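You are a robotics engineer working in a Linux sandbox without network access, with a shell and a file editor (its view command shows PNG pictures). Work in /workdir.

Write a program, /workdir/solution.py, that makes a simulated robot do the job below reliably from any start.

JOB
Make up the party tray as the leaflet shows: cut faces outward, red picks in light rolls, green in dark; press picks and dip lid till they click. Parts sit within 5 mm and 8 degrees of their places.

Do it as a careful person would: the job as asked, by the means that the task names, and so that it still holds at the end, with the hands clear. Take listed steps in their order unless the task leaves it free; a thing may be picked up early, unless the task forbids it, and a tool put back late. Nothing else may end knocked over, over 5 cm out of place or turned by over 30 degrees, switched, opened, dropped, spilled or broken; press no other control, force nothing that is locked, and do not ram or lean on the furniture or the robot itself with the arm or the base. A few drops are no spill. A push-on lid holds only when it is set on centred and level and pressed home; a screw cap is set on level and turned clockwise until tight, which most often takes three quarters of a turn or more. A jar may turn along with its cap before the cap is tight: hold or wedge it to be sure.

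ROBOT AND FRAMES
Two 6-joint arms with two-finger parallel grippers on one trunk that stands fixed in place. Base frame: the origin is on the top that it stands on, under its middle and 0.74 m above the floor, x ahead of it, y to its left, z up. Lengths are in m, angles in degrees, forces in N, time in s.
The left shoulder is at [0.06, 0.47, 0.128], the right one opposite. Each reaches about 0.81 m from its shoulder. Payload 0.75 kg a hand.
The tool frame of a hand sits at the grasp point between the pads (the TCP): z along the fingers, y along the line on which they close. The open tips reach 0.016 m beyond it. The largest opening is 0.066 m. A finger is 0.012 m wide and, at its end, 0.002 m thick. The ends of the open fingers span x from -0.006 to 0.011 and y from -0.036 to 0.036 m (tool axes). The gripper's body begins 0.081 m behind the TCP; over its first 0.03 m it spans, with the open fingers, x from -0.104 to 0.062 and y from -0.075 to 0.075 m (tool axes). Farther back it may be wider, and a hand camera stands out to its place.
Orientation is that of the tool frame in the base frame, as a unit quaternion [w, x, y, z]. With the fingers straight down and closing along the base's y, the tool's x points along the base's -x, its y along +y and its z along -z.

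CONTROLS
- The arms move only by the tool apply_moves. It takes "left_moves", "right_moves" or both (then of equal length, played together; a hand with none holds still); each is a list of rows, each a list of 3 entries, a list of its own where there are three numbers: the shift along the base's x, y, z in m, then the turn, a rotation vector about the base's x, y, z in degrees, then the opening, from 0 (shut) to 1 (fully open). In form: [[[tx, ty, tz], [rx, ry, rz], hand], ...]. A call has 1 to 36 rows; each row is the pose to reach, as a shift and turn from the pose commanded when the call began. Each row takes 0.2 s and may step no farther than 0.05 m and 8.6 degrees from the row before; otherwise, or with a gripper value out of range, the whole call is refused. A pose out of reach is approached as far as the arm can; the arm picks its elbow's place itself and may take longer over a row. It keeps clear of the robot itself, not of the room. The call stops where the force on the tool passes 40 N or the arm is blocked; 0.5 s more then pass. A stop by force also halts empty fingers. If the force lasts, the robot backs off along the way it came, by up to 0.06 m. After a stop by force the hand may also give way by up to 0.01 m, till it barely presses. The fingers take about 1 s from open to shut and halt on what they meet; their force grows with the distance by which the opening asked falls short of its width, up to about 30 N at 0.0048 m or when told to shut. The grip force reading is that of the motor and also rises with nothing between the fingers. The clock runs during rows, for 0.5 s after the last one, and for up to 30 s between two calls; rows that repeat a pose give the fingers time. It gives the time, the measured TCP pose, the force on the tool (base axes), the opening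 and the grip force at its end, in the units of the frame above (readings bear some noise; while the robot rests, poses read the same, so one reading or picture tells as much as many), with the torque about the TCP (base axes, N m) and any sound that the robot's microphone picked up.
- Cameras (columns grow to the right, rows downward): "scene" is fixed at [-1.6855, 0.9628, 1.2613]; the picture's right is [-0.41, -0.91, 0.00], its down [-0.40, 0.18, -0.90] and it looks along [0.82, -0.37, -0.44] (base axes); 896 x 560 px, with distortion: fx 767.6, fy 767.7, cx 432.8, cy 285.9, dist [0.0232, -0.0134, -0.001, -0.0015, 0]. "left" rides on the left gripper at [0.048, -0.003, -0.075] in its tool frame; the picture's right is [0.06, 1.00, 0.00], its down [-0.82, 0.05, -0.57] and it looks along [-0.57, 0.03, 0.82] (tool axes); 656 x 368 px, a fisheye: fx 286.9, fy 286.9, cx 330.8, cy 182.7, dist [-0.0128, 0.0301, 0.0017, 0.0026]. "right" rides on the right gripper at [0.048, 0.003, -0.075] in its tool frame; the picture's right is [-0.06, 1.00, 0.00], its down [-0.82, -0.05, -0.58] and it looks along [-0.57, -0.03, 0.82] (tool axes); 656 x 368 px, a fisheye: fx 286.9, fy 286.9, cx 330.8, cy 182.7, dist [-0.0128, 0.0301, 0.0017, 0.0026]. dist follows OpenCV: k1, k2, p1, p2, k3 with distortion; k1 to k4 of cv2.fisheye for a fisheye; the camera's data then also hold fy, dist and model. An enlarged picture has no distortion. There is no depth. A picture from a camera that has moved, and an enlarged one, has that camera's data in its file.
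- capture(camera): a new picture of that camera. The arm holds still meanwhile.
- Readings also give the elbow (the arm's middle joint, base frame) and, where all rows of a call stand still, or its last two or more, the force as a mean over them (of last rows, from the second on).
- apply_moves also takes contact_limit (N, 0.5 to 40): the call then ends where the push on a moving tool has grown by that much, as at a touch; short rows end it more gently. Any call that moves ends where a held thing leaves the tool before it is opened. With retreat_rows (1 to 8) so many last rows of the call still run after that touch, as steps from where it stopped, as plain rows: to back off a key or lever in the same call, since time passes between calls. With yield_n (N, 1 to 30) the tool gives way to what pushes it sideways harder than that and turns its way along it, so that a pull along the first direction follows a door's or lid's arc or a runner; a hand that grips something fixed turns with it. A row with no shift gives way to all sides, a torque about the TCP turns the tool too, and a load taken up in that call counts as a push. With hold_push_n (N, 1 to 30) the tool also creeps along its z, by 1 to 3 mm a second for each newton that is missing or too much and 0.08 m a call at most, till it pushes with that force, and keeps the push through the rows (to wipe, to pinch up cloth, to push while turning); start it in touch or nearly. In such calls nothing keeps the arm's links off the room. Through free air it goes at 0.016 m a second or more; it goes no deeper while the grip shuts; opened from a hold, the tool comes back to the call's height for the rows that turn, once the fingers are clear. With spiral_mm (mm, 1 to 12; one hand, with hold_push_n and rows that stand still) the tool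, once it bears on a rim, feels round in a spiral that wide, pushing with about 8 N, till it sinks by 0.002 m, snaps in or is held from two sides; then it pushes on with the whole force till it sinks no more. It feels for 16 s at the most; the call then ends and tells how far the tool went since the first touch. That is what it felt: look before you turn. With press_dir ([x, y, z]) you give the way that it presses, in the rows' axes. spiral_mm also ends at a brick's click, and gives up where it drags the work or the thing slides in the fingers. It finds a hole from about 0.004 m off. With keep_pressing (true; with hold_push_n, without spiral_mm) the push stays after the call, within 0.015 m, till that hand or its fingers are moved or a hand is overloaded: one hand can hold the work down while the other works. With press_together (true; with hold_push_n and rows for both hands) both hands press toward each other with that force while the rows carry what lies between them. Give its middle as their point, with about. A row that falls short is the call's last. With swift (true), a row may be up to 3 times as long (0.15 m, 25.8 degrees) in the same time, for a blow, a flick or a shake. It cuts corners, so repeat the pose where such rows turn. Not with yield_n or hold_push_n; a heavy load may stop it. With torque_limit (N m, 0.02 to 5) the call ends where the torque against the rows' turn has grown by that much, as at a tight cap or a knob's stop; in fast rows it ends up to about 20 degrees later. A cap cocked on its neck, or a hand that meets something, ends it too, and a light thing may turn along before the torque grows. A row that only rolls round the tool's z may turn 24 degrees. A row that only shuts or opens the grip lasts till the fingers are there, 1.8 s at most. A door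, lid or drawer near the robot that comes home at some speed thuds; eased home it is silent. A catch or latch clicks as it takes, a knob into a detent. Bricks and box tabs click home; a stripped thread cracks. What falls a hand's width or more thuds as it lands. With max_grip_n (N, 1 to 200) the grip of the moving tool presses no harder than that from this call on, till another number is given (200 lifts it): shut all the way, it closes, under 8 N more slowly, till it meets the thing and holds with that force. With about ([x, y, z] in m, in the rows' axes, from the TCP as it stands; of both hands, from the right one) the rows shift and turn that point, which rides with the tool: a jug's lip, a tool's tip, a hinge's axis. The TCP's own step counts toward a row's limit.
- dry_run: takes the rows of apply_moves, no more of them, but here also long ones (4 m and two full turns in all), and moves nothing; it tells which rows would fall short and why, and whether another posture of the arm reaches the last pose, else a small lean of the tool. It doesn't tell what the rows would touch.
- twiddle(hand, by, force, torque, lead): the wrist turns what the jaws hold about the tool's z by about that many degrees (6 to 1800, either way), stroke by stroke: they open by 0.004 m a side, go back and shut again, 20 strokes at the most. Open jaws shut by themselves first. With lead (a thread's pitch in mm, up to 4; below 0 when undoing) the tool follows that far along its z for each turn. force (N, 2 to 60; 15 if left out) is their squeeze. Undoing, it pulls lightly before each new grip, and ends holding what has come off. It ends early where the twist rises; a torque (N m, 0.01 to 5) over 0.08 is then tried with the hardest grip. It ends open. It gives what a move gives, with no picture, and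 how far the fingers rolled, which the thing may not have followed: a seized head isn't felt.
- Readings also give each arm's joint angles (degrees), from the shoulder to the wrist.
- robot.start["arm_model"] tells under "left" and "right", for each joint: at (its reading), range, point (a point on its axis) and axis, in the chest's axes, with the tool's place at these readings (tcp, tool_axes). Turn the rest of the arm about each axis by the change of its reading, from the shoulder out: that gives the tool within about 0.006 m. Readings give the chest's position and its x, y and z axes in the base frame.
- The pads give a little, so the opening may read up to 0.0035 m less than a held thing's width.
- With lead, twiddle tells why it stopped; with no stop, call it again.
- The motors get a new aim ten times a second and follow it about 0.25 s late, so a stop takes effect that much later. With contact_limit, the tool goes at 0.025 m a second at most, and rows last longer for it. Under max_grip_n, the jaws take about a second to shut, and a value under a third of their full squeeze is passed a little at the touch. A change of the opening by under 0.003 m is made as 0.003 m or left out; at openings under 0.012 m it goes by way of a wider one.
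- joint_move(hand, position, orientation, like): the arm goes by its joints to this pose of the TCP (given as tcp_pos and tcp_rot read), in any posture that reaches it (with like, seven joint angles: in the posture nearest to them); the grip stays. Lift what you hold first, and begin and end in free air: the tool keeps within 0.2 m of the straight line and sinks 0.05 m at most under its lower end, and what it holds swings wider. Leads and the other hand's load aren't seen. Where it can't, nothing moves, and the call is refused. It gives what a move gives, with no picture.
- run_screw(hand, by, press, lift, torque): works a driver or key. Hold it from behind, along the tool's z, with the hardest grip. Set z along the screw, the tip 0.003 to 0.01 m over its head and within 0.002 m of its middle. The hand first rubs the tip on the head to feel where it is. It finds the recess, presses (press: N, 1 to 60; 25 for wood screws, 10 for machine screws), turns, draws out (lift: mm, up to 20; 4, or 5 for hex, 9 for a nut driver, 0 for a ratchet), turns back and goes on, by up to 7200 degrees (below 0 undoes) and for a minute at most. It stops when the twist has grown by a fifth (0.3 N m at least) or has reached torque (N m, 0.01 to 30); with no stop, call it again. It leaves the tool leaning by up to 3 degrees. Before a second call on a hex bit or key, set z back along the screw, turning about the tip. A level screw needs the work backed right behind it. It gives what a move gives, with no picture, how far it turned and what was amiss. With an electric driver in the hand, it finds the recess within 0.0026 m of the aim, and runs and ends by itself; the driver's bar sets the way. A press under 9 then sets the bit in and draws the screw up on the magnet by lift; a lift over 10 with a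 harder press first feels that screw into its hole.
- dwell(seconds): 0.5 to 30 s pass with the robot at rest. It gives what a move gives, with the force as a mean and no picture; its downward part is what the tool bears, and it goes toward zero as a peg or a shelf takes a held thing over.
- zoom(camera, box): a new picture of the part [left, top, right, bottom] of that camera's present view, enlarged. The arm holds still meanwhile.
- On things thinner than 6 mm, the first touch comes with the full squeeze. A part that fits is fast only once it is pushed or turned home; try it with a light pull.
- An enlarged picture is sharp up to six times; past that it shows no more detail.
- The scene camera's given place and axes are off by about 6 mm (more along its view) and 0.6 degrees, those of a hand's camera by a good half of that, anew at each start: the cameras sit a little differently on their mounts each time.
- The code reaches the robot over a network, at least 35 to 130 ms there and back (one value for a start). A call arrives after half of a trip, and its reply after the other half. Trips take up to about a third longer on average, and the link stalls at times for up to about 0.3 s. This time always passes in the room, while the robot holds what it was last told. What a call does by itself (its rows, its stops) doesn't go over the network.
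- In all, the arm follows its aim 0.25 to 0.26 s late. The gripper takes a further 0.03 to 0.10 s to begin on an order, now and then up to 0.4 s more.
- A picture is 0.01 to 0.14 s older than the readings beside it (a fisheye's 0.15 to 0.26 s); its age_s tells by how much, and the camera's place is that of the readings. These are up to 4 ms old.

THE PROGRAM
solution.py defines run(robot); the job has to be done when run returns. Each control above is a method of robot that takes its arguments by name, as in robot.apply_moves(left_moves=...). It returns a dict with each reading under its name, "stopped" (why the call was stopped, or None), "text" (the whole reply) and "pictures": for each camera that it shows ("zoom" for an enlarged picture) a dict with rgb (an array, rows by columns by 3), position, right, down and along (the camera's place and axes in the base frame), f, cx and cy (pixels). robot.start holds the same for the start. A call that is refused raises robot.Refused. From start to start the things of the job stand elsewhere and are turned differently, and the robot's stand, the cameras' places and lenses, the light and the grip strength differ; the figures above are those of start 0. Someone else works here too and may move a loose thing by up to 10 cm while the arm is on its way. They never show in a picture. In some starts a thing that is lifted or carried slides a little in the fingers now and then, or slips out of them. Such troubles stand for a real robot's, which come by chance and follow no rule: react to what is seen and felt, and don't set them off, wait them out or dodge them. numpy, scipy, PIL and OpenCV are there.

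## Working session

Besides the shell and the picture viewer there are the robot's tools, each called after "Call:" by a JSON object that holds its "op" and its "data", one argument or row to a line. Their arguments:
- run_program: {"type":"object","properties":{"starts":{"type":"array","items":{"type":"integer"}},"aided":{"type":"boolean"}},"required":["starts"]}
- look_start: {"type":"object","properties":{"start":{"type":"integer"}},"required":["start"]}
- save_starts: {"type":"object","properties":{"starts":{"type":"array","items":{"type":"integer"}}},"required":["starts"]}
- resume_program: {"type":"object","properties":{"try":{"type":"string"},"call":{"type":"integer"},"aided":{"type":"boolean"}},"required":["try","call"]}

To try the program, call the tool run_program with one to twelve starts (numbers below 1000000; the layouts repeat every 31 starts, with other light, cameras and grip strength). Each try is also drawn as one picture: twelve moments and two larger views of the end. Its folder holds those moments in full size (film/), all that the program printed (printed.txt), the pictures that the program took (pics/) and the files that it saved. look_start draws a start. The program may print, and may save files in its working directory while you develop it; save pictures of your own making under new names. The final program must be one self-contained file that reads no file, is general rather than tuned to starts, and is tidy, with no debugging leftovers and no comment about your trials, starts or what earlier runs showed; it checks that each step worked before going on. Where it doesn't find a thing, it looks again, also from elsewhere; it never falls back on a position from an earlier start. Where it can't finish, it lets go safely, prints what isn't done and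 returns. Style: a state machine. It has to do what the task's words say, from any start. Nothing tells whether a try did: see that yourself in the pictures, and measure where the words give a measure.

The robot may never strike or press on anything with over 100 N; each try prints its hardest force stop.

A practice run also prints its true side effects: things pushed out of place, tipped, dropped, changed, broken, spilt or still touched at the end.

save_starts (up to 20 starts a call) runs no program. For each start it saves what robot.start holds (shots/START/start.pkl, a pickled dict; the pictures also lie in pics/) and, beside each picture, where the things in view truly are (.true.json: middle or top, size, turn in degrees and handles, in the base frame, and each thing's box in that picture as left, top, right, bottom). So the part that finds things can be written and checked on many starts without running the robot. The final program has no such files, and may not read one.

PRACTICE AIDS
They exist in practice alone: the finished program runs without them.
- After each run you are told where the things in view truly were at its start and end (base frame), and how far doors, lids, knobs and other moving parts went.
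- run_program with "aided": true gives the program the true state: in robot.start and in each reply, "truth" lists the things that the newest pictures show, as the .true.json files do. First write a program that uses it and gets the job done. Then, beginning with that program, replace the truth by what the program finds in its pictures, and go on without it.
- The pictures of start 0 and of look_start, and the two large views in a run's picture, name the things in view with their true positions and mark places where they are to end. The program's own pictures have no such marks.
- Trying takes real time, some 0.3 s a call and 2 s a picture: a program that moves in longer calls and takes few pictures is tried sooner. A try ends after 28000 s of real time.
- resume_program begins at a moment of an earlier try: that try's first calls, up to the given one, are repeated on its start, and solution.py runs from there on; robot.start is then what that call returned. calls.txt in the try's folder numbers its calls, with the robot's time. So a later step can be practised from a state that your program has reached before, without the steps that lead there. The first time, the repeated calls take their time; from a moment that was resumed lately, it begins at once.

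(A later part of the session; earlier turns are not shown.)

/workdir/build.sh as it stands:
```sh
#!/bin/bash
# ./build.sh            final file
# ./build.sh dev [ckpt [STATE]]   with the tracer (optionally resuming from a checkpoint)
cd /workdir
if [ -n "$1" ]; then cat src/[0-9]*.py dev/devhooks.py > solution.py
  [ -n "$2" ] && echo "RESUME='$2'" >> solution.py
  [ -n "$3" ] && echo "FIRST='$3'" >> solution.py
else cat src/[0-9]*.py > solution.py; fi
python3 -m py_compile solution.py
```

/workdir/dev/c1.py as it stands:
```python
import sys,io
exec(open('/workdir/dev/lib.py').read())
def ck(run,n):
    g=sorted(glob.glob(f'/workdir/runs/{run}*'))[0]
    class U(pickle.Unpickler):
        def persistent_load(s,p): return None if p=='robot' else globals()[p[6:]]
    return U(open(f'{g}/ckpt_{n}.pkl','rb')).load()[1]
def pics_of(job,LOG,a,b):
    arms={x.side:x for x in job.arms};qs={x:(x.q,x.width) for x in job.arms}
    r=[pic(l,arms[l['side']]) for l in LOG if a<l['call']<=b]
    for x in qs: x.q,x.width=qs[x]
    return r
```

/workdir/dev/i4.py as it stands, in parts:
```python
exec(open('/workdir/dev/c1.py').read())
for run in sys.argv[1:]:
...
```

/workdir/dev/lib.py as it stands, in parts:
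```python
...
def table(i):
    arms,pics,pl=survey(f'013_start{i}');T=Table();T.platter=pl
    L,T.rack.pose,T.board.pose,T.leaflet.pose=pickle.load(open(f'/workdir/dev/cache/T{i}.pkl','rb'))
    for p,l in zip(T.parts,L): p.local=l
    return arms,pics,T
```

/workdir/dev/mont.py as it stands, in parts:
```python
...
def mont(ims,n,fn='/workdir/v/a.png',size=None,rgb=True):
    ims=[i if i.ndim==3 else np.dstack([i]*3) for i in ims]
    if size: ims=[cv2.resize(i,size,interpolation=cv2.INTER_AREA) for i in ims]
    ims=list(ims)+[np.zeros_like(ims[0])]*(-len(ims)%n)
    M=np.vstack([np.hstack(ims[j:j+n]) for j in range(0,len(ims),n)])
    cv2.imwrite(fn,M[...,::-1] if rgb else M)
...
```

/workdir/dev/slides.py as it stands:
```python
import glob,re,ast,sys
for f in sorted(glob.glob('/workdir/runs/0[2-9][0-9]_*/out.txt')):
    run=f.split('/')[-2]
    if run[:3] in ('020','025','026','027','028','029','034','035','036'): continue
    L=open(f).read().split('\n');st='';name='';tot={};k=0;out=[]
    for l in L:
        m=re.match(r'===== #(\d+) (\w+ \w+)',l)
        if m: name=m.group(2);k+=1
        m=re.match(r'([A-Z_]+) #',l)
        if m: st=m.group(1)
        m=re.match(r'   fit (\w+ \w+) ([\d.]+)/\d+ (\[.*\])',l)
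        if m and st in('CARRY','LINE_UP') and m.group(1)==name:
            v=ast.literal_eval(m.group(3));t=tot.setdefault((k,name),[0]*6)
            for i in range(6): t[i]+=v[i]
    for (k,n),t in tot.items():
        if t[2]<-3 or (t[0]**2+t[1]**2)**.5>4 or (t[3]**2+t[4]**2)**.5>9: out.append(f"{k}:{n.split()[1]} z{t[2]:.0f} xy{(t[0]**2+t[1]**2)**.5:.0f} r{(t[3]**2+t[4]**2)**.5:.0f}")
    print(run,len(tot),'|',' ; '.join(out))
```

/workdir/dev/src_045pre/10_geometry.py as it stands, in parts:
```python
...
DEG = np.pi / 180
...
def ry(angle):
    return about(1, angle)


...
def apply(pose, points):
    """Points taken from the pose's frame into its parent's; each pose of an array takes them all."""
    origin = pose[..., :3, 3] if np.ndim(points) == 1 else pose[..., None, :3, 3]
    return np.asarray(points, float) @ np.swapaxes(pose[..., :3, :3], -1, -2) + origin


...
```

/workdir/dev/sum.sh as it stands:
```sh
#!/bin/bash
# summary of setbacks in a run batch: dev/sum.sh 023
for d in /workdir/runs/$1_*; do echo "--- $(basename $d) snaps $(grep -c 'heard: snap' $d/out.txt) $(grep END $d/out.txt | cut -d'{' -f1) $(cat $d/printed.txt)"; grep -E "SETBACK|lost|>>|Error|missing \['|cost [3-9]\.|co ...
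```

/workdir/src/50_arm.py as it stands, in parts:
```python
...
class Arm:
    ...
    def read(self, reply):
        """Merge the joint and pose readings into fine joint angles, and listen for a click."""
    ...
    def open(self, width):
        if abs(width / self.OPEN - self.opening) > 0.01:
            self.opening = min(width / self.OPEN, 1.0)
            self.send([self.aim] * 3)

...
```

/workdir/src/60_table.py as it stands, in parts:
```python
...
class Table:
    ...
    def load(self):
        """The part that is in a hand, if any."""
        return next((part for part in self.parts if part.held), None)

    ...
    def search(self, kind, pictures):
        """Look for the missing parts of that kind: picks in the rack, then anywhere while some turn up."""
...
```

View /workdir/runs/045_start83/film.png

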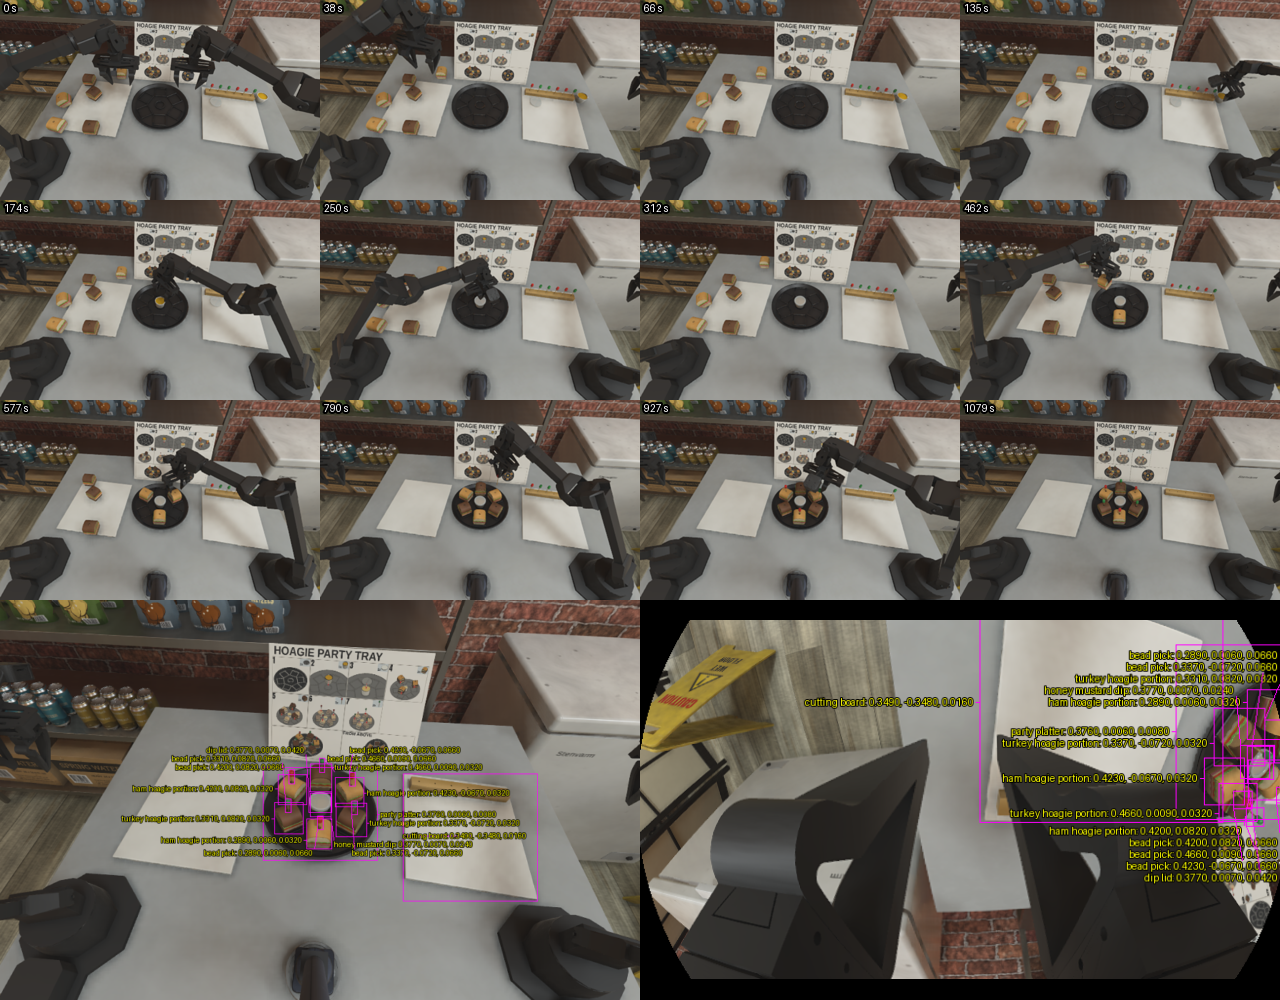

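```bash
cd /workdir && ls runs/045_start83/film runs/045_start83/pics | head -40; grep -h "seated" runs/04[2-5]*/out.txt | python3 -c "
import sys,ast,re,numpy as np
v=np.array([ast.literal_eval(re.search(r'\[.*\]',l)[0]) for l in sys.stdin]);r=np.hypot(v[:,0],v[:,1]);print(len(v),np.percentile(r,[50,90,99,100]),np.percentile(abs(v[:,4]),[50,90,99,100]))"
```

```text
runs/045_start83/film:
00_0s.png
01_38s.png
02_66s.png
03_135s.png
04_174s.png
05_250s.png
06_312s.png
07_462s.png
08_577s.png
09_790s.png
10_927s.png
11_1079s.png

runs/045_start83/pics:
000_left.json
000_left.png
000_right.json
000_right.png
000_scene.json
000_scene.png
007_zoom.json
007_zoom.png
010_zoom.json
010_zoom.png
013_zoom.json
013_zoom.png
016_zoom.json
016_zoom.png
018_zoom.json
018_zoom.png
021_zoom.json
021_zoom.png
023_zoom.json
023_zoom.png
026_zoom.json
026_zoom.png
030_zoom.json
030_zoom.png
033_zoom.json
299 [0.90553851 2.24007495 2.88488997 4.45982062] [0.    0.3   0.802 1.   ]
```

Call:
{"op": "run_program", "data": {
  "starts": [85,86,87,88,89]
}}

```text
start 85: the program ran to its end; ended at 962 s after 479 calls; force stops 0; side effects: none; picture: runs/046_start85/film.png
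truly, at the start (base frame, m): party platter middle [0.386, -0.057, 0.008], turned -92.0 degrees; ham hoagie portion middle [0.553, 0.275, 0.034], turned -60.0 degrees; turkey hoagie portion middle [0.181, 0.358, 0.033], turned -79.0 degrees; ham hoagie portion middle [0.492, 0.427, 0.034], turned 120.0 degrees; turkey hoagie portion middle [0.175, -0.131, 0.028], turned -143.0 degrees; ham hoagie portion middle [0.382, 0.334, 0.038], turned 102.0 degrees; turkey hoagie portion middle [0.252, 0.217, 0.038], turned 58.0 degrees; honey mustard dip middle [0.496, -0.34, 0.025], turned -95.0 degrees; bead pick middle [0.419, -0.269, 0.046], turned -79.0 degrees; bead pick middle [0.427, -0.311, 0.046], turned -79.0 degrees; bead pick middle [0.443, -0.393, 0.046], turned -79.0 degrees; bead pick middle [0.435, -0.352, 0.046], turned -79.0 degrees; bead pick middle [0.451, -0.434, 0.046], turned -79.0 degrees; bead pick middle [0.459, -0.476, 0.046], turned -79.0 degrees; dip lid middle [0.125, -0.301, 0.011], turned 6.0 degrees; cutting board middle [0.372, 0.257, 0.005], turned -88.0 degrees
truly, at the end (base frame, m): party platter middle [0.386, -0.057, 0.008], turned -92.0 degrees; ham hoagie portion middle [0.433, 0.018, 0.032], turned -32.0 degrees; turkey hoagie portion middle [0.475, -0.06, 0.032], turned -92.0 degrees; ham hoagie portion middle [0.429, -0.134, 0.032], turned -152.0 degrees; turkey hoagie portion middle [0.339, -0.129, 0.032], turned -32.0 degrees; ham hoagie portion middle [0.3, -0.054, 0.032], turned 88.0 degrees; turkey hoagie portion middle [0.346, 0.021, 0.032], turned 28.0 degrees; honey mustard dip middle [0.387, -0.057, 0.024], turned 92.0 degrees; bead pick middle [0.433, 0.018, 0.066], turned -110.0 degrees; bead pick middle [0.475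, -0.06, 0.066], turned 9.0 degrees; bead pick middle [0.3, -0.054, 0.066], turned 19.0 degrees; bead pick middle [0.346, 0.021, 0.066], turned -107.0 degrees; bead pick middle [0.429, -0.134, 0.066], turned -31.0 degrees; bead pick middle [0.339, -0.129, 0.066], turned -41.0 degrees; dip lid middle [0.387, -0.057, 0.042], turned -154.0 degrees; cutting board middle [0.325, -0.394, 0.016], turned -79.0 degrees

start 86: the program ran to its end; ended at 886 s after 444 calls; force stops 0; side effects: none; picture: runs/046_start86/film.png
truly, at the start (base frame, m): party platter middle [0.388, -0.008, 0.008], turned -88.0 degrees; ham hoagie portion middle [0.567, 0.391, 0.028], turned 156.0 degrees; turkey hoagie portion middle [0.432, 0.418, 0.038], turned -173.0 degrees; ham hoagie portion middle [0.181, 0.357, 0.034], turned -140.0 degrees; turkey hoagie portion middle [0.253, 0.197, 0.038], turned -3.0 degrees; ham hoagie portion middle [0.181, 0.063, 0.028], turned -110.0 degrees; turkey hoagie portion middle [0.497, 0.293, 0.038], turned 66.0 degrees; honey mustard dip middle [0.572, -0.307, 0.02], turned 52.0 degrees; bead pick middle [0.48, -0.266, 0.046], turned -96.0 degrees; bead pick middle [0.475, -0.308, 0.046], turned -96.0 degrees; bead pick middle [0.466, -0.391, 0.046], turned -96.0 degrees; bead pick middle [0.471, -0.349, 0.046], turned -96.0 degrees; bead pick middle [0.461, -0.433, 0.046], turned -96.0 degrees; bead pick middle [0.457, -0.475, 0.046], turned -96.0 degrees; dip lid middle [0.394, -0.419, 0.015], turned 82.0 degrees; cutting board middle [0.372, 0.313, 0.005], turned -88.0 degrees
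truly, at the end (base frame, m): party platter middle [0.388, -0.008, 0.008], turned -88.0 degrees; ham hoagie portion middle [0.432, 0.066, 0.032], turned 152.0 degrees; turkey hoagie portion middle [0.477, -0.007, 0.032], turned -89.0 degrees; ham hoagie portion middle [0.435, -0.085, 0.032], turned 32.0 degrees; turkey hoagie portion middle [0.347, -0.086, 0.032], turned -29.0 degrees; ham hoagie portion middle [0.301, -0.013, 0.032], turned 91.0 degrees; turkey hoagie portion middle [0.343, 0.066, 0.032], turned -148.0 degrees; honey mustard dip middle [0.389, -0.01, 0.024], turned -16.0 degrees; bead pick middle [0.432, 0.066, 0.066], turned -124.0 degrees; bead pick middle [0.343, 0.066, 0.066], turned -113.0 degrees; bead pick middle [0.301, -0.013, 0.066], turned -75.0 degrees; bead pick middle [0.477, -0.007, 0.066], turned -16.0 degrees; bead pick middle [0.435, -0.085, 0.066], turned -82.0 degrees; bead pick middle [0.347, -0.086, 0.066], turned -16.0 degrees; dip lid middle [0.389, -0.01, 0.042], turned 122.0 degrees; cutting board middle [0.354, -0.357, 0.016], turned -96.0 degrees

start 87: the program ran to its end; ended at 1084 s after 524 calls; force stops 0; side effects: none; picture: runs/046_start87/film.png
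truly, at the start (base frame, m): party platter middle [0.39, -0.01, 0.008], turned -90.0 degrees; ham hoagie portion middle [0.16, 0.339, 0.035], turned -76.0 degrees; turkey hoagie portion middle [0.225, 0.471, 0.034], turned -20.0 degrees; ham hoagie portion middle [0.402, 0.49, 0.033], turned -3.0 degrees; turkey hoagie portion middle [0.359, 0.26, 0.038], turned 99.0 degrees; ham hoagie portion middle [0.194, 0.115, 0.028], turned -66.0 degrees; turkey hoagie portion middle [0.521, 0.277, 0.034], turned -141.0 degrees; honey mustard dip middle [0.347, -0.231, 0.03], turned -13.0 degrees; bead pick middle [0.483, -0.228, 0.046], turned -89.0 degrees; bead pick middle [0.483, -0.27, 0.046], turned -89.0 degrees; bead pick middle [0.484, -0.354, 0.046], turned -89.0 degrees; bead pick middle [0.484, -0.312, 0.046], turned -89.0 degrees; bead pick middle [0.485, -0.396, 0.046], turned -89.0 degrees; bead pick middle [0.485, -0.438, 0.046], turned -89.0 degrees; dip lid middle [0.419, -0.353, 0.015], turned 26.0 degrees; cutting board middle [0.338, 0.318, 0.005], turned -85.0 degrees
truly, at the end (base frame, m): party platter middle [0.39, -0.01, 0.008], turned -90.0 degrees; ham hoagie portion middle [0.436, -0.085, 0.032], turned 31.0 degrees; turkey hoagie portion middle [0.477, -0.012, 0.032], turned 90.0 degrees; ham hoagie portion middle [0.436, 0.065, 0.032], turned 150.0 degrees; turkey hoagie portion middle [0.347, 0.067, 0.032], turned -150.0 degrees; ham hoagie portion middle [0.302, -0.012, 0.032], turned -90.0 degrees; turkey hoagie portion middle [0.345, -0.084, 0.032], turned 150.0 degrees; honey mustard dip middle [0.39, -0.009, 0.024], turned 96.0 degrees; bead pick middle [0.436, -0.085, 0.066], turned 65.0 degrees; bead pick middle [0.347, 0.067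, 0.066], turned -80.0 degrees; bead pick middle [0.302, -0.012, 0.066], turned 120.0 degrees; bead pick middle [0.477, -0.012, 0.066], turned -39.0 degrees; bead pick middle [0.436, 0.065, 0.066], turned -120.0 degrees; bead pick middle [0.345, -0.084, 0.066], turned -173.0 degrees; dip lid middle [0.39, -0.009, 0.042], turned 6.0 degrees; cutting board middle [0.338, 0.318, 0.005], turned -85.0 degrees

start 88: the program ran to its end; ended at 899 s after 448 calls; force stops 0; side effects: none; picture: runs/046_start88/film.png
truly, at the start (base frame, m): party platter middle [0.39, -0.01, 0.008], turned -90.0 degrees; ham hoagie portion middle [0.24, 0.466, 0.035], turned 149.0 degrees; turkey hoagie portion middle [0.423, 0.391, 0.038], turned -31.0 degrees; ham hoagie portion middle [0.545, 0.354, 0.034], turned -128.0 degrees; turkey hoagie portion middle [0.35, 0.226, 0.038], turned -26.0 degrees; ham hoagie portion middle [0.381, 0.477, 0.033], turned -1.0 degrees; turkey hoagie portion middle [0.335, 0.362, 0.038], turned -113.0 degrees; honey mustard dip middle [0.279, -0.218, 0.03], turned -111.0 degrees; bead pick middle [0.439, -0.21, 0.046], turned -87.0 degrees; bead pick middle [0.44, -0.252, 0.046], turned -87.0 degrees; bead pick middle [0.444, -0.336, 0.046], turned -87.0 degrees; bead pick middle [0.442, -0.294, 0.046], turned -87.0 degrees; bead pick middle [0.446, -0.378, 0.046], turned -87.0 degrees; bead pick middle [0.448, -0.42, 0.046], turned -87.0 degrees; dip lid middle [0.237, -0.392, 0.015], turned 24.0 degrees; cutting board middle [0.328, -0.319, 0.016], turned -87.0 degrees
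truly, at the end (base frame, m): party platter middle [0.39, -0.01, 0.008], turned -90.0 degrees; ham hoagie portion middle [0.436, 0.067, 0.032], turned -30.0 degrees; turkey hoagie portion middle [0.347, 0.066, 0.032], turned 30.0 degrees; ham hoagie portion middle [0.303, -0.013, 0.032], turned 90.0 degrees; turkey hoagie portion middle [0.479, -0.011, 0.032], turned 90.0 degrees; ham hoagie portion middle [0.436, -0.087, 0.032], turned -150.0 degrees; turkey hoagie portion middle [0.346, -0.088, 0.032], turned -30.0 degrees; honey mustard dip middle [0.389, -0.011, 0.024], turned 48.0 degrees; bead pick middle [0.303, -0.013, 0.066], turned -136.0 degrees; bead pick middle [0.347, 0.066, 0.066], turned -116.0 degrees; bead pick middle [0.436, 0.067, 0.066], turned -85.0 degrees; bead pick middle [0.479, -0.011, 0.066], turned -31.0 degrees; bead pick middle [0.436, -0.087, 0.066], turned -1.0 degrees; bead pick middle [0.346, -0.088, 0.066], turned -14.0 degrees; dip lid middle [0.389, -0.011, 0.042], turned -179.0 degrees; cutting board middle [0.328, -0.319, 0.016], turned -87.0 degrees

start 89: the program ran to its end; ended at 908 s after 447 calls; force stops 0; side effects: none; picture: runs/046_start89/film.png
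truly, at the start (base frame, m): party platter middle [0.376, 0.003, 0.008], turned -86.0 degrees; ham hoagie portion middle [0.224, 0.39, 0.038], turned 84.0 degrees; turkey hoagie portion middle [0.263, 0.494, 0.035], turned -30.0 degrees; ham hoagie portion middle [0.522, 0.345, 0.038], turned 124.0 degrees; turkey hoagie portion middle [0.297, 0.315, 0.038], turned -9.0 degrees; ham hoagie portion middle [0.216, 0.311, 0.038], turned -164.0 degrees; turkey hoagie portion middle [0.386, 0.395, 0.038], turned -107.0 degrees; honey mustard dip middle [0.314, -0.226, 0.03], turned 121.0 degrees; bead pick middle [0.475, -0.229, 0.046], turned -91.0 degrees; bead pick middle [0.474, -0.271, 0.046], turned -91.0 degrees; dip lid middle [0.653, -0.313, 0.005], turned 16.0 degrees; cutting board middle [0.371, 0.33, 0.005], turned -93.0 degrees; cutting board middle [0.357, -0.33, 0.016], turned -91.0 degrees; leaflet middle [0.65, -0.01, 0.133], turned -90.0 degrees
truly, at the end (base frame, m): party platter middle [0.376, 0.003, 0.008], turned -86.0 degrees; ham hoagie portion middle [0.289, -0.006, 0.032], turned -86.0 degrees; turkey hoagie portion middle [0.338, -0.078, 0.032], turned 155.0 degrees; ham hoagie portion middle [0.426, -0.07, 0.032], turned -146.0 degrees; turkey hoagie portion middle [0.329, 0.076, 0.032], turned 34.0 degrees; ham hoagie portion middle [0.416, 0.081, 0.032], turned 154.0 degrees; turkey hoagie portion middle [0.465, 0.01, 0.032], turned 94.0 degrees; honey mustard dip middle [0.376, 0.004, 0.024], turned -154.0 degrees; bead pick middle [0.289, -0.006, 0.066], turned 34.0 degrees; bead pick middle [0.465, 0.01, 0.066], turned -46.0 degrees; bead pick middle [0.416, 0.081, 0.066], turned -80.0 degrees; bead pick middle [0.329, 0.076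, 0.066], turned -96.0 degrees; bead pick middle [0.426, -0.07, 0.066], turned 43.0 degrees; bead pick middle [0.338, -0.078, 0.066], turned -5.0 degrees; dip lid middle [0.376, 0.004, 0.042], turned -9.0 degrees; cutting board middle [0.371, 0.33, 0.005], turned -93.0 degrees
```

```bash
cd /workdir && bash dev/sum.sh 046 | grep -v "dry "; grep "seated" runs/04[2-6]*/out.txt | python3 -c "
import sys,ast,re,numpy as np
for l in sys.stdin:
    v=ast.literal_eval(re.search(r'\[.*\]',l)[0])
    if np.hypot(*v[:2])>2.6: print(l.strip())"; cp -r src dev/src_046
```

```text
--- 046_start85 snaps 7 END 479 962.0 1076 548 MB  
--- 046_start86 snaps 7 END 444 885.9 1003 566 MB  
===== #152 light roll left at [0.183, 0.358, 0.033] tilt 24 grip 2 lean -30 cost 3.0 place 3
--- 046_start87 snaps 7 END 524 1084.2 1180 577 MB  
!!!!! SETBACK #106 the light roll is not seen where it should be
--- 046_start88 snaps 7 END 448 899.5 1038 554 MB  
--- 046_start89 snaps 7 END 447 907.7 1039 547 MB  
runs/042_start62/out.txt:   seated [-2.7, 0.8, 0.8, 0.1, 0.1] True False
runs/042_start63/out.txt:   seated [-2.2, 1.6, 0.2, 0.1, 0.1] True False
runs/042_start63/out.txt:   seated [3.3, 3.0, -0.7, 0.8, 0.0] True True
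runs/042_start64/out.txt:   seated [-2.6, 1.7, 0.2, 0.1, 0.1] True False
runs/042_start66/out.txt:   seated [-0.1, 2.7, -3.4, 0.3, -0.0] True True
runs/043_start67/out.txt:   seated [-2.1, -1.6, 1.2, 0.2, -0.1] True False
runs/043_start70/out.txt:   seated [1.8, -1.9, 0.7, 0.4, 0.2] True False
runs/043_start73/out.txt:   seated [2.7, -0.0, 0.9, 0.2, -0.0] True False
runs/044_start79/out.txt:   seated [-2.9, -0.2, 0.8, 0.2, 0.2] True False
runs/045_start80/out.txt:   seated [2.4, 1.6, 1.8, 0.1, -0.1] True False
runs/045_start81/out.txt:   seated [-2.7, 0.7, 0.7, 0.4, 0.2] True False
runs/046_start85/out.txt:   seated [2.9, -0.2, 0.8, 0.2, -0.1] True False
runs/046_start86/out.txt:   seated [-2.7, 0.6, 1.2, 0.0, -0.1] True False
runs/046_start87/out.txt:   seated [3.0, -0.1, 0.8, 0.3, -0.3] True False
```

Call:
{"op": "run_program", "data": {
  "starts": [90,91,92,93,94]
}}

```text
start 90: the program ran to its end; ended at 897 s after 445 calls; force stops 0; side effects: none; picture: runs/047_start90/film.png
truly, at the start (base frame, m): party platter middle [0.374, 0.003, 0.008], turned -87.0 degrees; ham hoagie portion middle [0.204, 0.467, 0.038], turned 131.0 degrees; turkey hoagie portion middle [0.301, 0.39, 0.038], turned 31.0 degrees; ham hoagie portion middle [0.572, 0.381, 0.028], turned -31.0 degrees; turkey hoagie portion middle [0.216, 0.214, 0.038], turned -96.0 degrees; ham hoagie portion middle [0.177, 0.329, 0.033], turned -149.0 degrees; turkey hoagie portion middle [0.453, 0.316, 0.038], turned -38.0 degrees; honey mustard dip middle [0.321, -0.41, 0.03], turned -110.0 degrees; bead pick middle [0.469, -0.248, 0.046], turned -98.0 degrees; bead pick middle [0.463, -0.29, 0.046], turned -98.0 degrees; bead pick middle [0.452, -0.373, 0.046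], turned -98.0 degrees; bead pick middle [0.458, -0.331, 0.046], turned -98.0 degrees; bead pick middle [0.447, -0.415, 0.046], turned -98.0 degrees; bead pick middle [0.441, -0.456, 0.046], turned -98.0 degrees; dip lid middle [0.403, -0.243, 0.015], turned 132.0 degrees; cutting board middle [0.341, -0.336, 0.016], turned -98.0 degrees
truly, at the end (base frame, m): party platter middle [0.374, 0.003, 0.008], turned -87.0 degrees; ham hoagie portion middle [0.423, -0.072, 0.032], turned -148.0 degrees; turkey hoagie portion middle [0.335, -0.075, 0.032], turned 152.0 degrees; ham hoagie portion middle [0.287, -0.003, 0.032], turned -88.0 degrees; turkey hoagie portion middle [0.462, 0.006, 0.032], turned -88.0 degrees; ham hoagie portion middle [0.416, 0.08, 0.032], turned -25.0 degrees; turkey hoagie portion middle [0.328, 0.078, 0.032], turned 33.0 degrees; honey mustard dip middle [0.375, 0.004, 0.024], turned -158.0 degrees; bead pick middle [0.416, 0.08, 0.066], turned -132.0 degrees; bead pick middle [0.462, 0.006, 0.066], turned -46.0 degrees; bead pick middle [0.287, -0.003, 0.066], turned -106.0 degrees; bead pick middle [0.328, 0.078, 0.066], turned -36.0 degrees; bead pick middle [0.423, -0.072, 0.066], turned 36.0 degrees; bead pick middle [0.335, -0.075, 0.066], turned 94.0 degrees; dip lid middle [0.375, 0.004, 0.042], turned 74.0 degrees; cutting board middle [0.34, -0.336, 0.016], turned -98.0 degrees

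start 91: the program ran to its end; ended at 945 s after 461 calls; force stops 0; side effects: none; picture: runs/047_start91/film.png
truly, at the start (base frame, m): party platter middle [0.37, 0.009, 0.008], turned -92.0 degrees; ham hoagie portion middle [0.175, 0.347, 0.028], turned 76.0 degrees; turkey hoagie portion middle [0.266, 0.39, 0.038], turned -22.0 degrees; ham hoagie portion middle [0.508, 0.266, 0.038], turned 69.0 degrees; turkey hoagie portion middle [0.393, 0.502, 0.033], turned -169.0 degrees; ham hoagie portion middle [0.308, 0.28, 0.038], turned -120.0 degrees; turkey hoagie portion middle [0.563, 0.438, 0.033], turned -40.0 degrees; honey mustard dip middle [0.325, -0.224, 0.03], turned -118.0 degrees; bead pick middle [0.481, -0.232, 0.046], turned -95.0 degrees; bead pick middle [0.477, -0.273, 0.046], turned -95.0 degrees; bead pick middle [0.47, -0.357, 0.046], turned -95.0 degrees; bead pick middle [0.473, -0.315, 0.046], turned -95.0 degrees; bead pick middle [0.466, -0.399, 0.046], turned -95.0 degrees; bead pick middle [0.462, -0.441, 0.046], turned -95.0 degrees; dip lid middle [0.4, -0.391, 0.015], turned 47.0 degrees; cutting board middle [0.375, 0.336, 0.005], turned -90.0 degrees
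truly, at the end (base frame, m): party platter middle [0.37, 0.009, 0.008], turned -92.0 degrees; ham hoagie portion middle [0.411, -0.067, 0.032], turned -152.0 degrees; turkey hoagie portion middle [0.331, 0.086, 0.032], turned 28.0 degrees; ham hoagie portion middle [0.418, 0.082, 0.032], turned -33.0 degrees; turkey hoagie portion middle [0.458, 0.005, 0.032], turned -92.0 degrees; ham hoagie portion middle [0.282, 0.013, 0.032], turned -92.0 degrees; turkey hoagie portion middle [0.321, -0.065, 0.032], turned -32.0 degrees; honey mustard dip middle [0.37, 0.009, 0.024], turned -1.0 degrees; bead pick middle [0.418, 0.082, 0.066], turned -128.0 degrees; bead pick middle [0.331, 0.086, 0.066], turned -18.0 degrees; bead pick middle [0.282, 0.013, 0.066], turned 72.0 degrees; bead pick middle [0.458, 0.005, 0.066], turned -87.0 degrees; bead pick middle [0.411, -0.067, 0.066], turned 112.0 degrees; bead pick middle [0.321, -0.065, 0.066], turned -148.0 degrees; dip lid middle [0.37, 0.009, 0.042], turned 55.0 degrees; cutting board middle [0.356, -0.326, 0.016], turned -95.0 degrees

start 92: the program ran to its end; ended at 996 s after 479 calls; force stops 0; side effects: none; picture: runs/047_start92/film.png
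truly, at the start (base frame, m): party platter middle [0.381, 0.009, 0.008], turned -89.0 degrees; ham hoagie portion middle [0.546, 0.291, 0.032], turned -7.0 degrees; turkey hoagie portion middle [0.278, 0.449, 0.038], turned 129.0 degrees; ham hoagie portion middle [0.174, 0.237, 0.032], turned -171.0 degrees; turkey hoagie portion middle [0.249, 0.32, 0.038], turned -168.0 degrees; ham hoagie portion middle [0.174, 0.149, 0.028], turned 176.0 degrees; turkey hoagie portion middle [0.475, 0.374, 0.038], turned -99.0 degrees; honey mustard dip middle [0.239, -0.377, 0.03], turned -77.0 degrees; bead pick middle [0.477, -0.24, 0.046], turned -94.0 degrees; bead pick middle [0.475, -0.282, 0.046], turned -94.0 degrees; bead pick middle [0.47, -0.366, 0.046], turned -94.0 degrees; bead pick middle [0.472, -0.324, 0.046], turned -94.0 degrees; bead pick middle [0.467, -0.408, 0.046], turned -94.0 degrees; bead pick middle [0.464, -0.45, 0.046], turned -94.0 degrees; dip lid middle [0.349, -0.378, 0.015], turned -151.0 degrees; cutting board middle [0.355, 0.325, 0.005], turned -86.0 degrees
truly, at the end (base frame, m): party platter middle [0.381, 0.009, 0.008], turned -89.0 degrees; ham hoagie portion middle [0.426, 0.085, 0.032], turned -29.0 degrees; turkey hoagie portion middle [0.339, -0.07, 0.032], turned 151.0 degrees; ham hoagie portion middle [0.429, -0.066, 0.032], turned -149.0 degrees; turkey hoagie portion middle [0.468, 0.009, 0.032], turned 91.0 degrees; ham hoagie portion middle [0.294, 0.007, 0.032], turned 91.0 degrees; turkey hoagie portion middle [0.338, 0.084, 0.032], turned 30.0 degrees; honey mustard dip middle [0.381, 0.01, 0.024], turned -146.0 degrees; bead pick middle [0.426, 0.085, 0.066], turned -123.0 degrees; bead pick middle [0.468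, 0.009, 0.066], turned -64.0 degrees; bead pick middle [0.294, 0.007, 0.066], turned -172.0 degrees; bead pick middle [0.338, 0.084, 0.066], turned -53.0 degrees; bead pick middle [0.429, -0.066, 0.066], turned 17.0 degrees; bead pick middle [0.339, -0.07, 0.066], turned 45.0 degrees; dip lid middle [0.381, 0.01, 0.042], turned -93.0 degrees; cutting board middle [0.356, -0.337, 0.016], turned -94.0 degrees

start 93: the program ran to its end; ended at 894 s after 431 calls; force stops 0; side effects: none; picture: runs/047_start93/film.png
truly, at the start (base frame, m): party platter middle [0.384, -0.003, 0.008], turned -87.0 degrees; ham hoagie portion middle [0.251, 0.4, 0.038], turned -69.0 degrees; turkey hoagie portion middle [0.518, 0.354, 0.034], turned 69.0 degrees; ham hoagie portion middle [0.486, 0.457, 0.038], turned -157.0 degrees; turkey hoagie portion middle [0.195, 0.214, 0.038], turned -40.0 degrees; ham hoagie portion middle [0.18, 0.107, 0.028], turned -72.0 degrees; turkey hoagie portion middle [0.396, 0.478, 0.034], turned -133.0 degrees; honey mustard dip middle [0.19, -0.384, 0.03], turned 146.0 degrees; bead pick middle [0.435, -0.222, 0.046], turned -87.0 degrees; bead pick middle [0.438, -0.264, 0.046], turned -87.0 degrees; bead pick middle [0.443, -0.348, 0.046], turned -87.0 degrees; bead pick middle [0.44, -0.306, 0.046], turned -87.0 degrees; bead pick middle [0.445, -0.39, 0.046], turned -87.0 degrees; bead pick middle [0.448, -0.431, 0.046], turned -87.0 degrees; dip lid middle [0.688, -0.289, 0.005], turned 152.0 degrees; cutting board middle [0.326, -0.333, 0.016], turned -87.0 degrees
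truly, at the end (base frame, m): party platter middle [0.384, -0.003, 0.008], turned -87.0 degrees; ham hoagie portion middle [0.426, 0.074, 0.032], turned 152.0 degrees; turkey hoagie portion middle [0.472, 0.001, 0.032], turned 93.0 degrees; ham hoagie portion middle [0.297, -0.008, 0.032], turned 93.0 degrees; turkey hoagie portion middle [0.339, 0.072, 0.032], turned 32.0 degrees; ham hoagie portion middle [0.433, -0.076, 0.032], turned 32.0 degrees; turkey hoagie portion middle [0.343, -0.082, 0.032], turned 153.0 degrees; honey mustard dip middle [0.384, -0.002, 0.024], turned -22.0 degrees; bead pick middle [0.297, -0.008, 0.066], turned 157.0 degrees; bead pick middle [0.343, -0.082, 0.066], turned -119.0 degrees; bead pick middle [0.433, -0.076, 0.066], turned -25.0 degrees; bead pick middle [0.472, 0.001, 0.066], turned -33.0 degrees; bead pick middle [0.426, 0.074, 0.066], turned -123.0 degrees; bead pick middle [0.339, 0.072, 0.066], turned 17.0 degrees; dip lid middle [0.384, -0.002, 0.042], turned -175.0 degrees; cutting board middle [0.326, -0.333, 0.016], turned -87.0 degrees

start 94: the program ran to its end; ended at 1047 s after 512 calls; force stops 0; side effects: none; picture: runs/047_start94/film.png
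truly, at the start (base frame, m): party platter middle [0.39, -0.01, 0.008], turned -90.0 degrees; ham hoagie portion middle [0.445, 0.201, 0.038], turned -34.0 degrees; turkey hoagie portion middle [0.162, 0.182, 0.028], turned 54.0 degrees; ham hoagie portion middle [0.292, 0.49, 0.034], turned -59.0 degrees; turkey hoagie portion middle [0.273, 0.224, 0.038], turned -49.0 degrees; ham hoagie portion middle [0.423, 0.369, 0.038], turned -170.0 degrees; turkey hoagie portion middle [0.172, 0.262, 0.033], turned 32.0 degrees; honey mustard dip middle [0.58, -0.435, 0.02], turned 101.0 degrees; bead pick middle [0.477, -0.216, 0.046], turned -89.0 degrees; bead pick middle [0.478, -0.258, 0.046], turned -89.0 degrees; bead pick middle [0.478, -0.3, 0.046], turned -89.0 degrees; bead pick middle [0.48, -0.426, 0.046], turned -89.0 degrees; dip lid middle [0.292, -0.465, 0.015], turned 36.0 degrees; cutting board middle [0.363, -0.322, 0.016], turned -89.0 degrees; cutting board middle [0.365, 0.319, 0.005], turned -93.0 degrees; leaflet middle [0.652, 0.004, 0.133], turned -90.0 degrees
truly, at the end (base frame, m): party platter middle [0.39, -0.01, 0.008], turned -90.0 degrees; ham hoagie portion middle [0.301, -0.012, 0.032], turned -90.0 degrees; turkey hoagie portion middle [0.479, -0.011, 0.032], turned 90.0 degrees; ham hoagie portion middle [0.436, -0.084, 0.032], turned 30.0 degrees; turkey hoagie portion middle [0.348, 0.066, 0.032], turned 30.0 degrees; ham hoagie portion middle [0.437, 0.066, 0.032], turned 150.0 degrees; turkey hoagie portion middle [0.348, -0.088, 0.032], turned 150.0 degrees; honey mustard dip middle [0.39, -0.011, 0.024], turned -149.0 degrees; bead pick middle [0.301, -0.012, 0.066], turned -104.0 degrees; bead pick middle [0.348,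 0.066, 0.066], turned -93.0 degrees; bead pick middle [0.436, -0.084, 0.066], turned 35.0 degrees; bead pick middle [0.479, -0.011, 0.066], turned -28.0 degrees; bead pick middle [0.437, 0.066, 0.066], turned -106.0 degrees; bead pick middle [0.348, -0.088, 0.066], turned 82.0 degrees; dip lid middle [0.39, -0.011, 0.042], turned 128.0 degrees; cutting board middle [0.365, 0.319, 0.005], turned -93.0 degrees
```

```bash
cd /workdir && bash dev/sum.sh 047 | grep -v "dry "; python3 dev/slides.py | tail -15; grep -c "left the tool" runs/0[2-4]*/out.txt | grep -v ":0"
```

```text
--- 047_start90 snaps 7 END 445 897.5 1108 548 MB  
===== #154 light roll left at [0.206, 0.468, 0.038] tilt 2 grip 0 lean 20 cost 3.0 place [0.15, 0.0, 0.0]
===== #155 light roll left at [0.206, 0.468, 0.038] tilt 2 grip 0 lean 0 cost 3.2 place [0.15, 0.0, 0.0]
===== #156 light roll left at [0.206, 0.468, 0.038] tilt 2 grip 0 lean -20 cost 3.4 place [0.15, 0.0, 0.0]
===== #157 light roll left at [0.206, 0.468, 0.038] tilt 2 grip 2 lean -35 cost 4.0 place 3
--- 047_start91 snaps 7 END 461 945.3 1158 592 MB  
--- 047_start92 snaps 7 END 479 995.5 1243 536 MB  
--- 047_start93 snaps 7 END 431 893.9 1081 545 MB  
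--- 047_start94 snaps 7 END 512 1046.7 1275 573 MB  
!!!!! SETBACK #191 the light roll is not seen where it should be
045_start80 16 | 
045_start81 14 | 5:roll z-7 xy1 r2 ; 7:roll z-5 xy3 r4
045_start82 16 | 
045_start83 15 | 10:roll z-6 xy2 r2
045_start84 14 | 
046_start85 16 | 
046_start86 14 | 
046_start87 15 | 7:roll z-3 xy1 r3
046_start88 14 | 5:roll z-7 xy3 r1
046_start89 14 | 7:roll z-5 xy0 r1
047_start90 14 | 
047_start91 15 | 3:roll z-6 xy1 r2
047_start92 15 | 
047_start93 14 | 5:roll z-6 xy0 r3 ; 6:roll z-4 xy1 r0
047_start94 15 | 
runs/032_start56/out.txt:2
runs/032_start57/out.txt:2
runs/037_start12/out.txt:1
runs/037_start57/out.txt:1
runs/044_start77/out.txt:2
```

```bash
cd /workdir && cat > dev/leaf.py <<'E'
exec(open('/workdir/dev/c1.py').read())
import glob
ims=[];seen=set()
for d in sorted(glob.glob('/workdir/runs/04[2-7]_*')):
    run=d.split('/')[-1];n=int(run.split('start')[1])%31
    if n in seen: continue
    seen.add(n)
    LOG,_=load(run);k=min(int(re.search(r'ckpt_(\d+)',f)[1]) for f in glob.glob(d+'/ckpt_*'));job=ck(run,k)
    pics=pics_of(job,[l for l in LOG if l['tag']=='survey'],0,k+1)
    u,v=np.meshgrid(np.linspace(.21,-.21,320),np.linspace(.15,-.15,228))
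    P_=apply(job.table.leaflet.pose,np.stack([v,u,0*u],-1).reshape(-1,3)@ry(-60*DEG).T+[.075,0,.135]).reshape(228,320,3)
    out=np.zeros((228,320,3),np.uint8)
    for p in sorted(pics,key=lambda p:p.read(p.clear,P_).mean())[-3:]:
        m=p.read(p.clear,P_)>0;out[m]=p.read(p.rgb,P_)[m]
    cv2.putText(out,str(n),(280,20),0,.6,(255,0,0),2);ims.append(out)
print(sorted(seen));mont(ims,5,size=(320,228))
E
python3 dev/leaf.py
```

```text
[0, 1, 2, 3, 4, 5, 6, 8, 11, 12, 13, 14, 15, 16, 17, 18, 19, 20, 21, 22, 23, 24, 25, 26, 27, 28, 29, 30]
```

View /workdir/v/a.png

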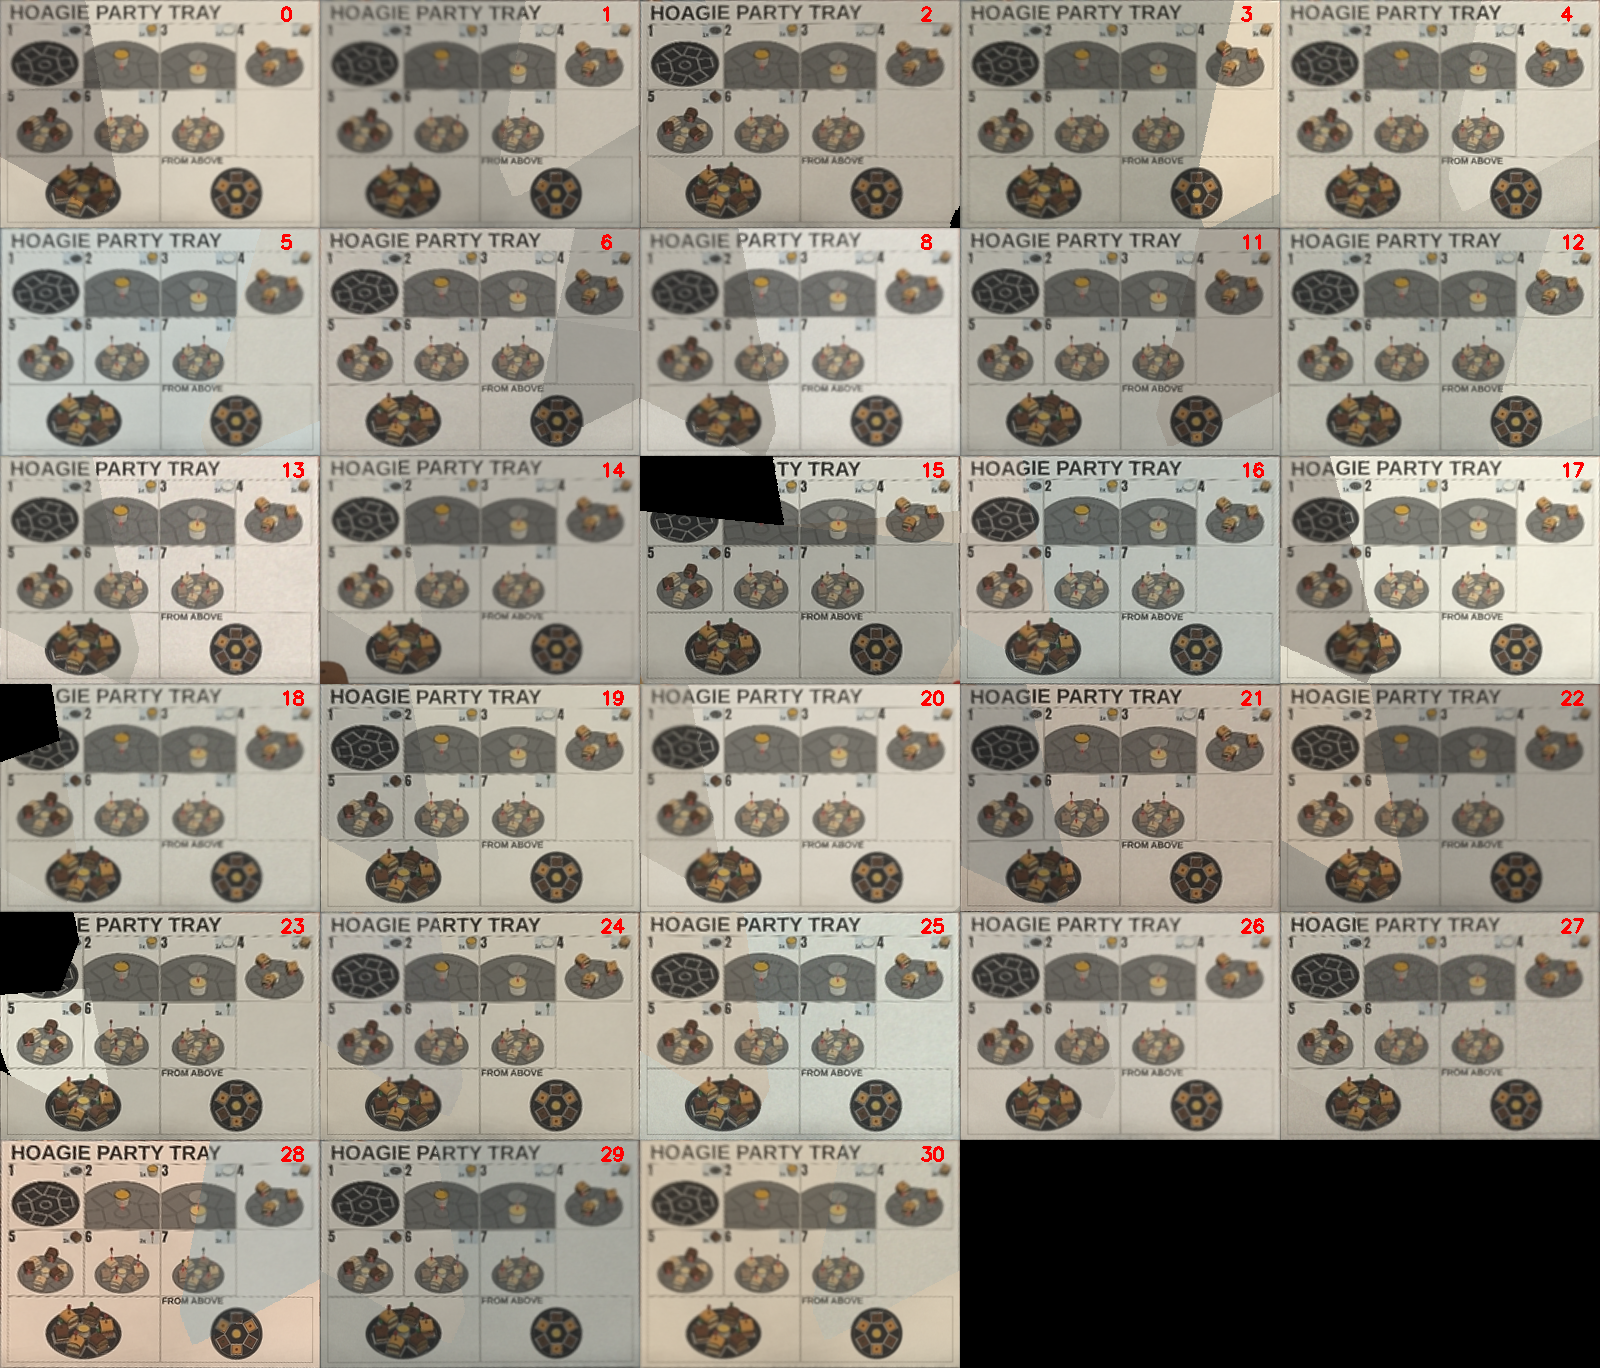

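```bash
cd /workdir && diff -r src dev/src_046 && ./build.sh && wc -l solution.py && grep -n -i "open(\|pickle\|print(\|truth\|debug\|trial\|TODO\|import \|start [0-9]\|earlier" solution.py; tail -5 solution.py; grep -n "^ *#" solution.py; ls runs | tail -3
```

```text
2104 solution.py
9:import re
10:import time
11:from collections import Counter, namedtuple
12:from contextlib import contextmanager, suppress
13:from enum import Enum, auto
14:from functools import cached_property
15:from itertools import product
17:import cv2
18:import numpy as np
19:from scipy.optimize import least_squares
20:from scipy.spatial import ConvexHull
21:from scipy.spatial.transform import Rotation
1187:    def open(self, width):
1793:            print(f"Not done: {', '.join(left) or 'the last check'} ({self.reason}).")
1855:            arm.open(Arm.OPEN)
1908:        arm.open(self.move.grip.opening * MM)
2018:        self.arm.open(self.part.release(self.move.grip))
2043:            arm.open(0.04)
2082:            arm.open(min(arm.width + 0.014, Arm.OPEN))
            self.park(self.arm)


def run(robot):
    TrayMaker(robot).run()
36:# ---------------------------------------------------------------- geometry
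169:# -------------------------------------------------------------- kinematics
236:# ---------------------------------------------------------------- pictures
436:# ---------------------------------------------------- the table from above
553:# ------------------------------------------------------------------ things
720:# ------------------------------------------------------------------- parts
722:# A way to hold a part: the turn of the fingers about its z in degrees, and in mm the height on the
723:# part that meets the pads, how far down the fingers that is, the opening before and while it is held.
724:# Fingers that come at a cant to the part's faces pull it square as they close.
1004:# --------------------------------------------------------------------- arm
1208:# ------------------------------------------------------------- calibration
1296:# --------------------------------------------------------------- the table
1403:    # From afar
1522:    # From close by
1566:# ---------------------------------------------------------------- planning
1568:# One carry: the tool's pose in the part's frame, and the place or else the pose that the part goes to.
1737:# ----------------------------------------------------------------- the job
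1760:    # Poses of the left hand as x, y, z, yaw and lean; the right hand takes their mirror images.
1810:    # Getting about
1850:    # The states
047_start92
047_start93
047_start94
```

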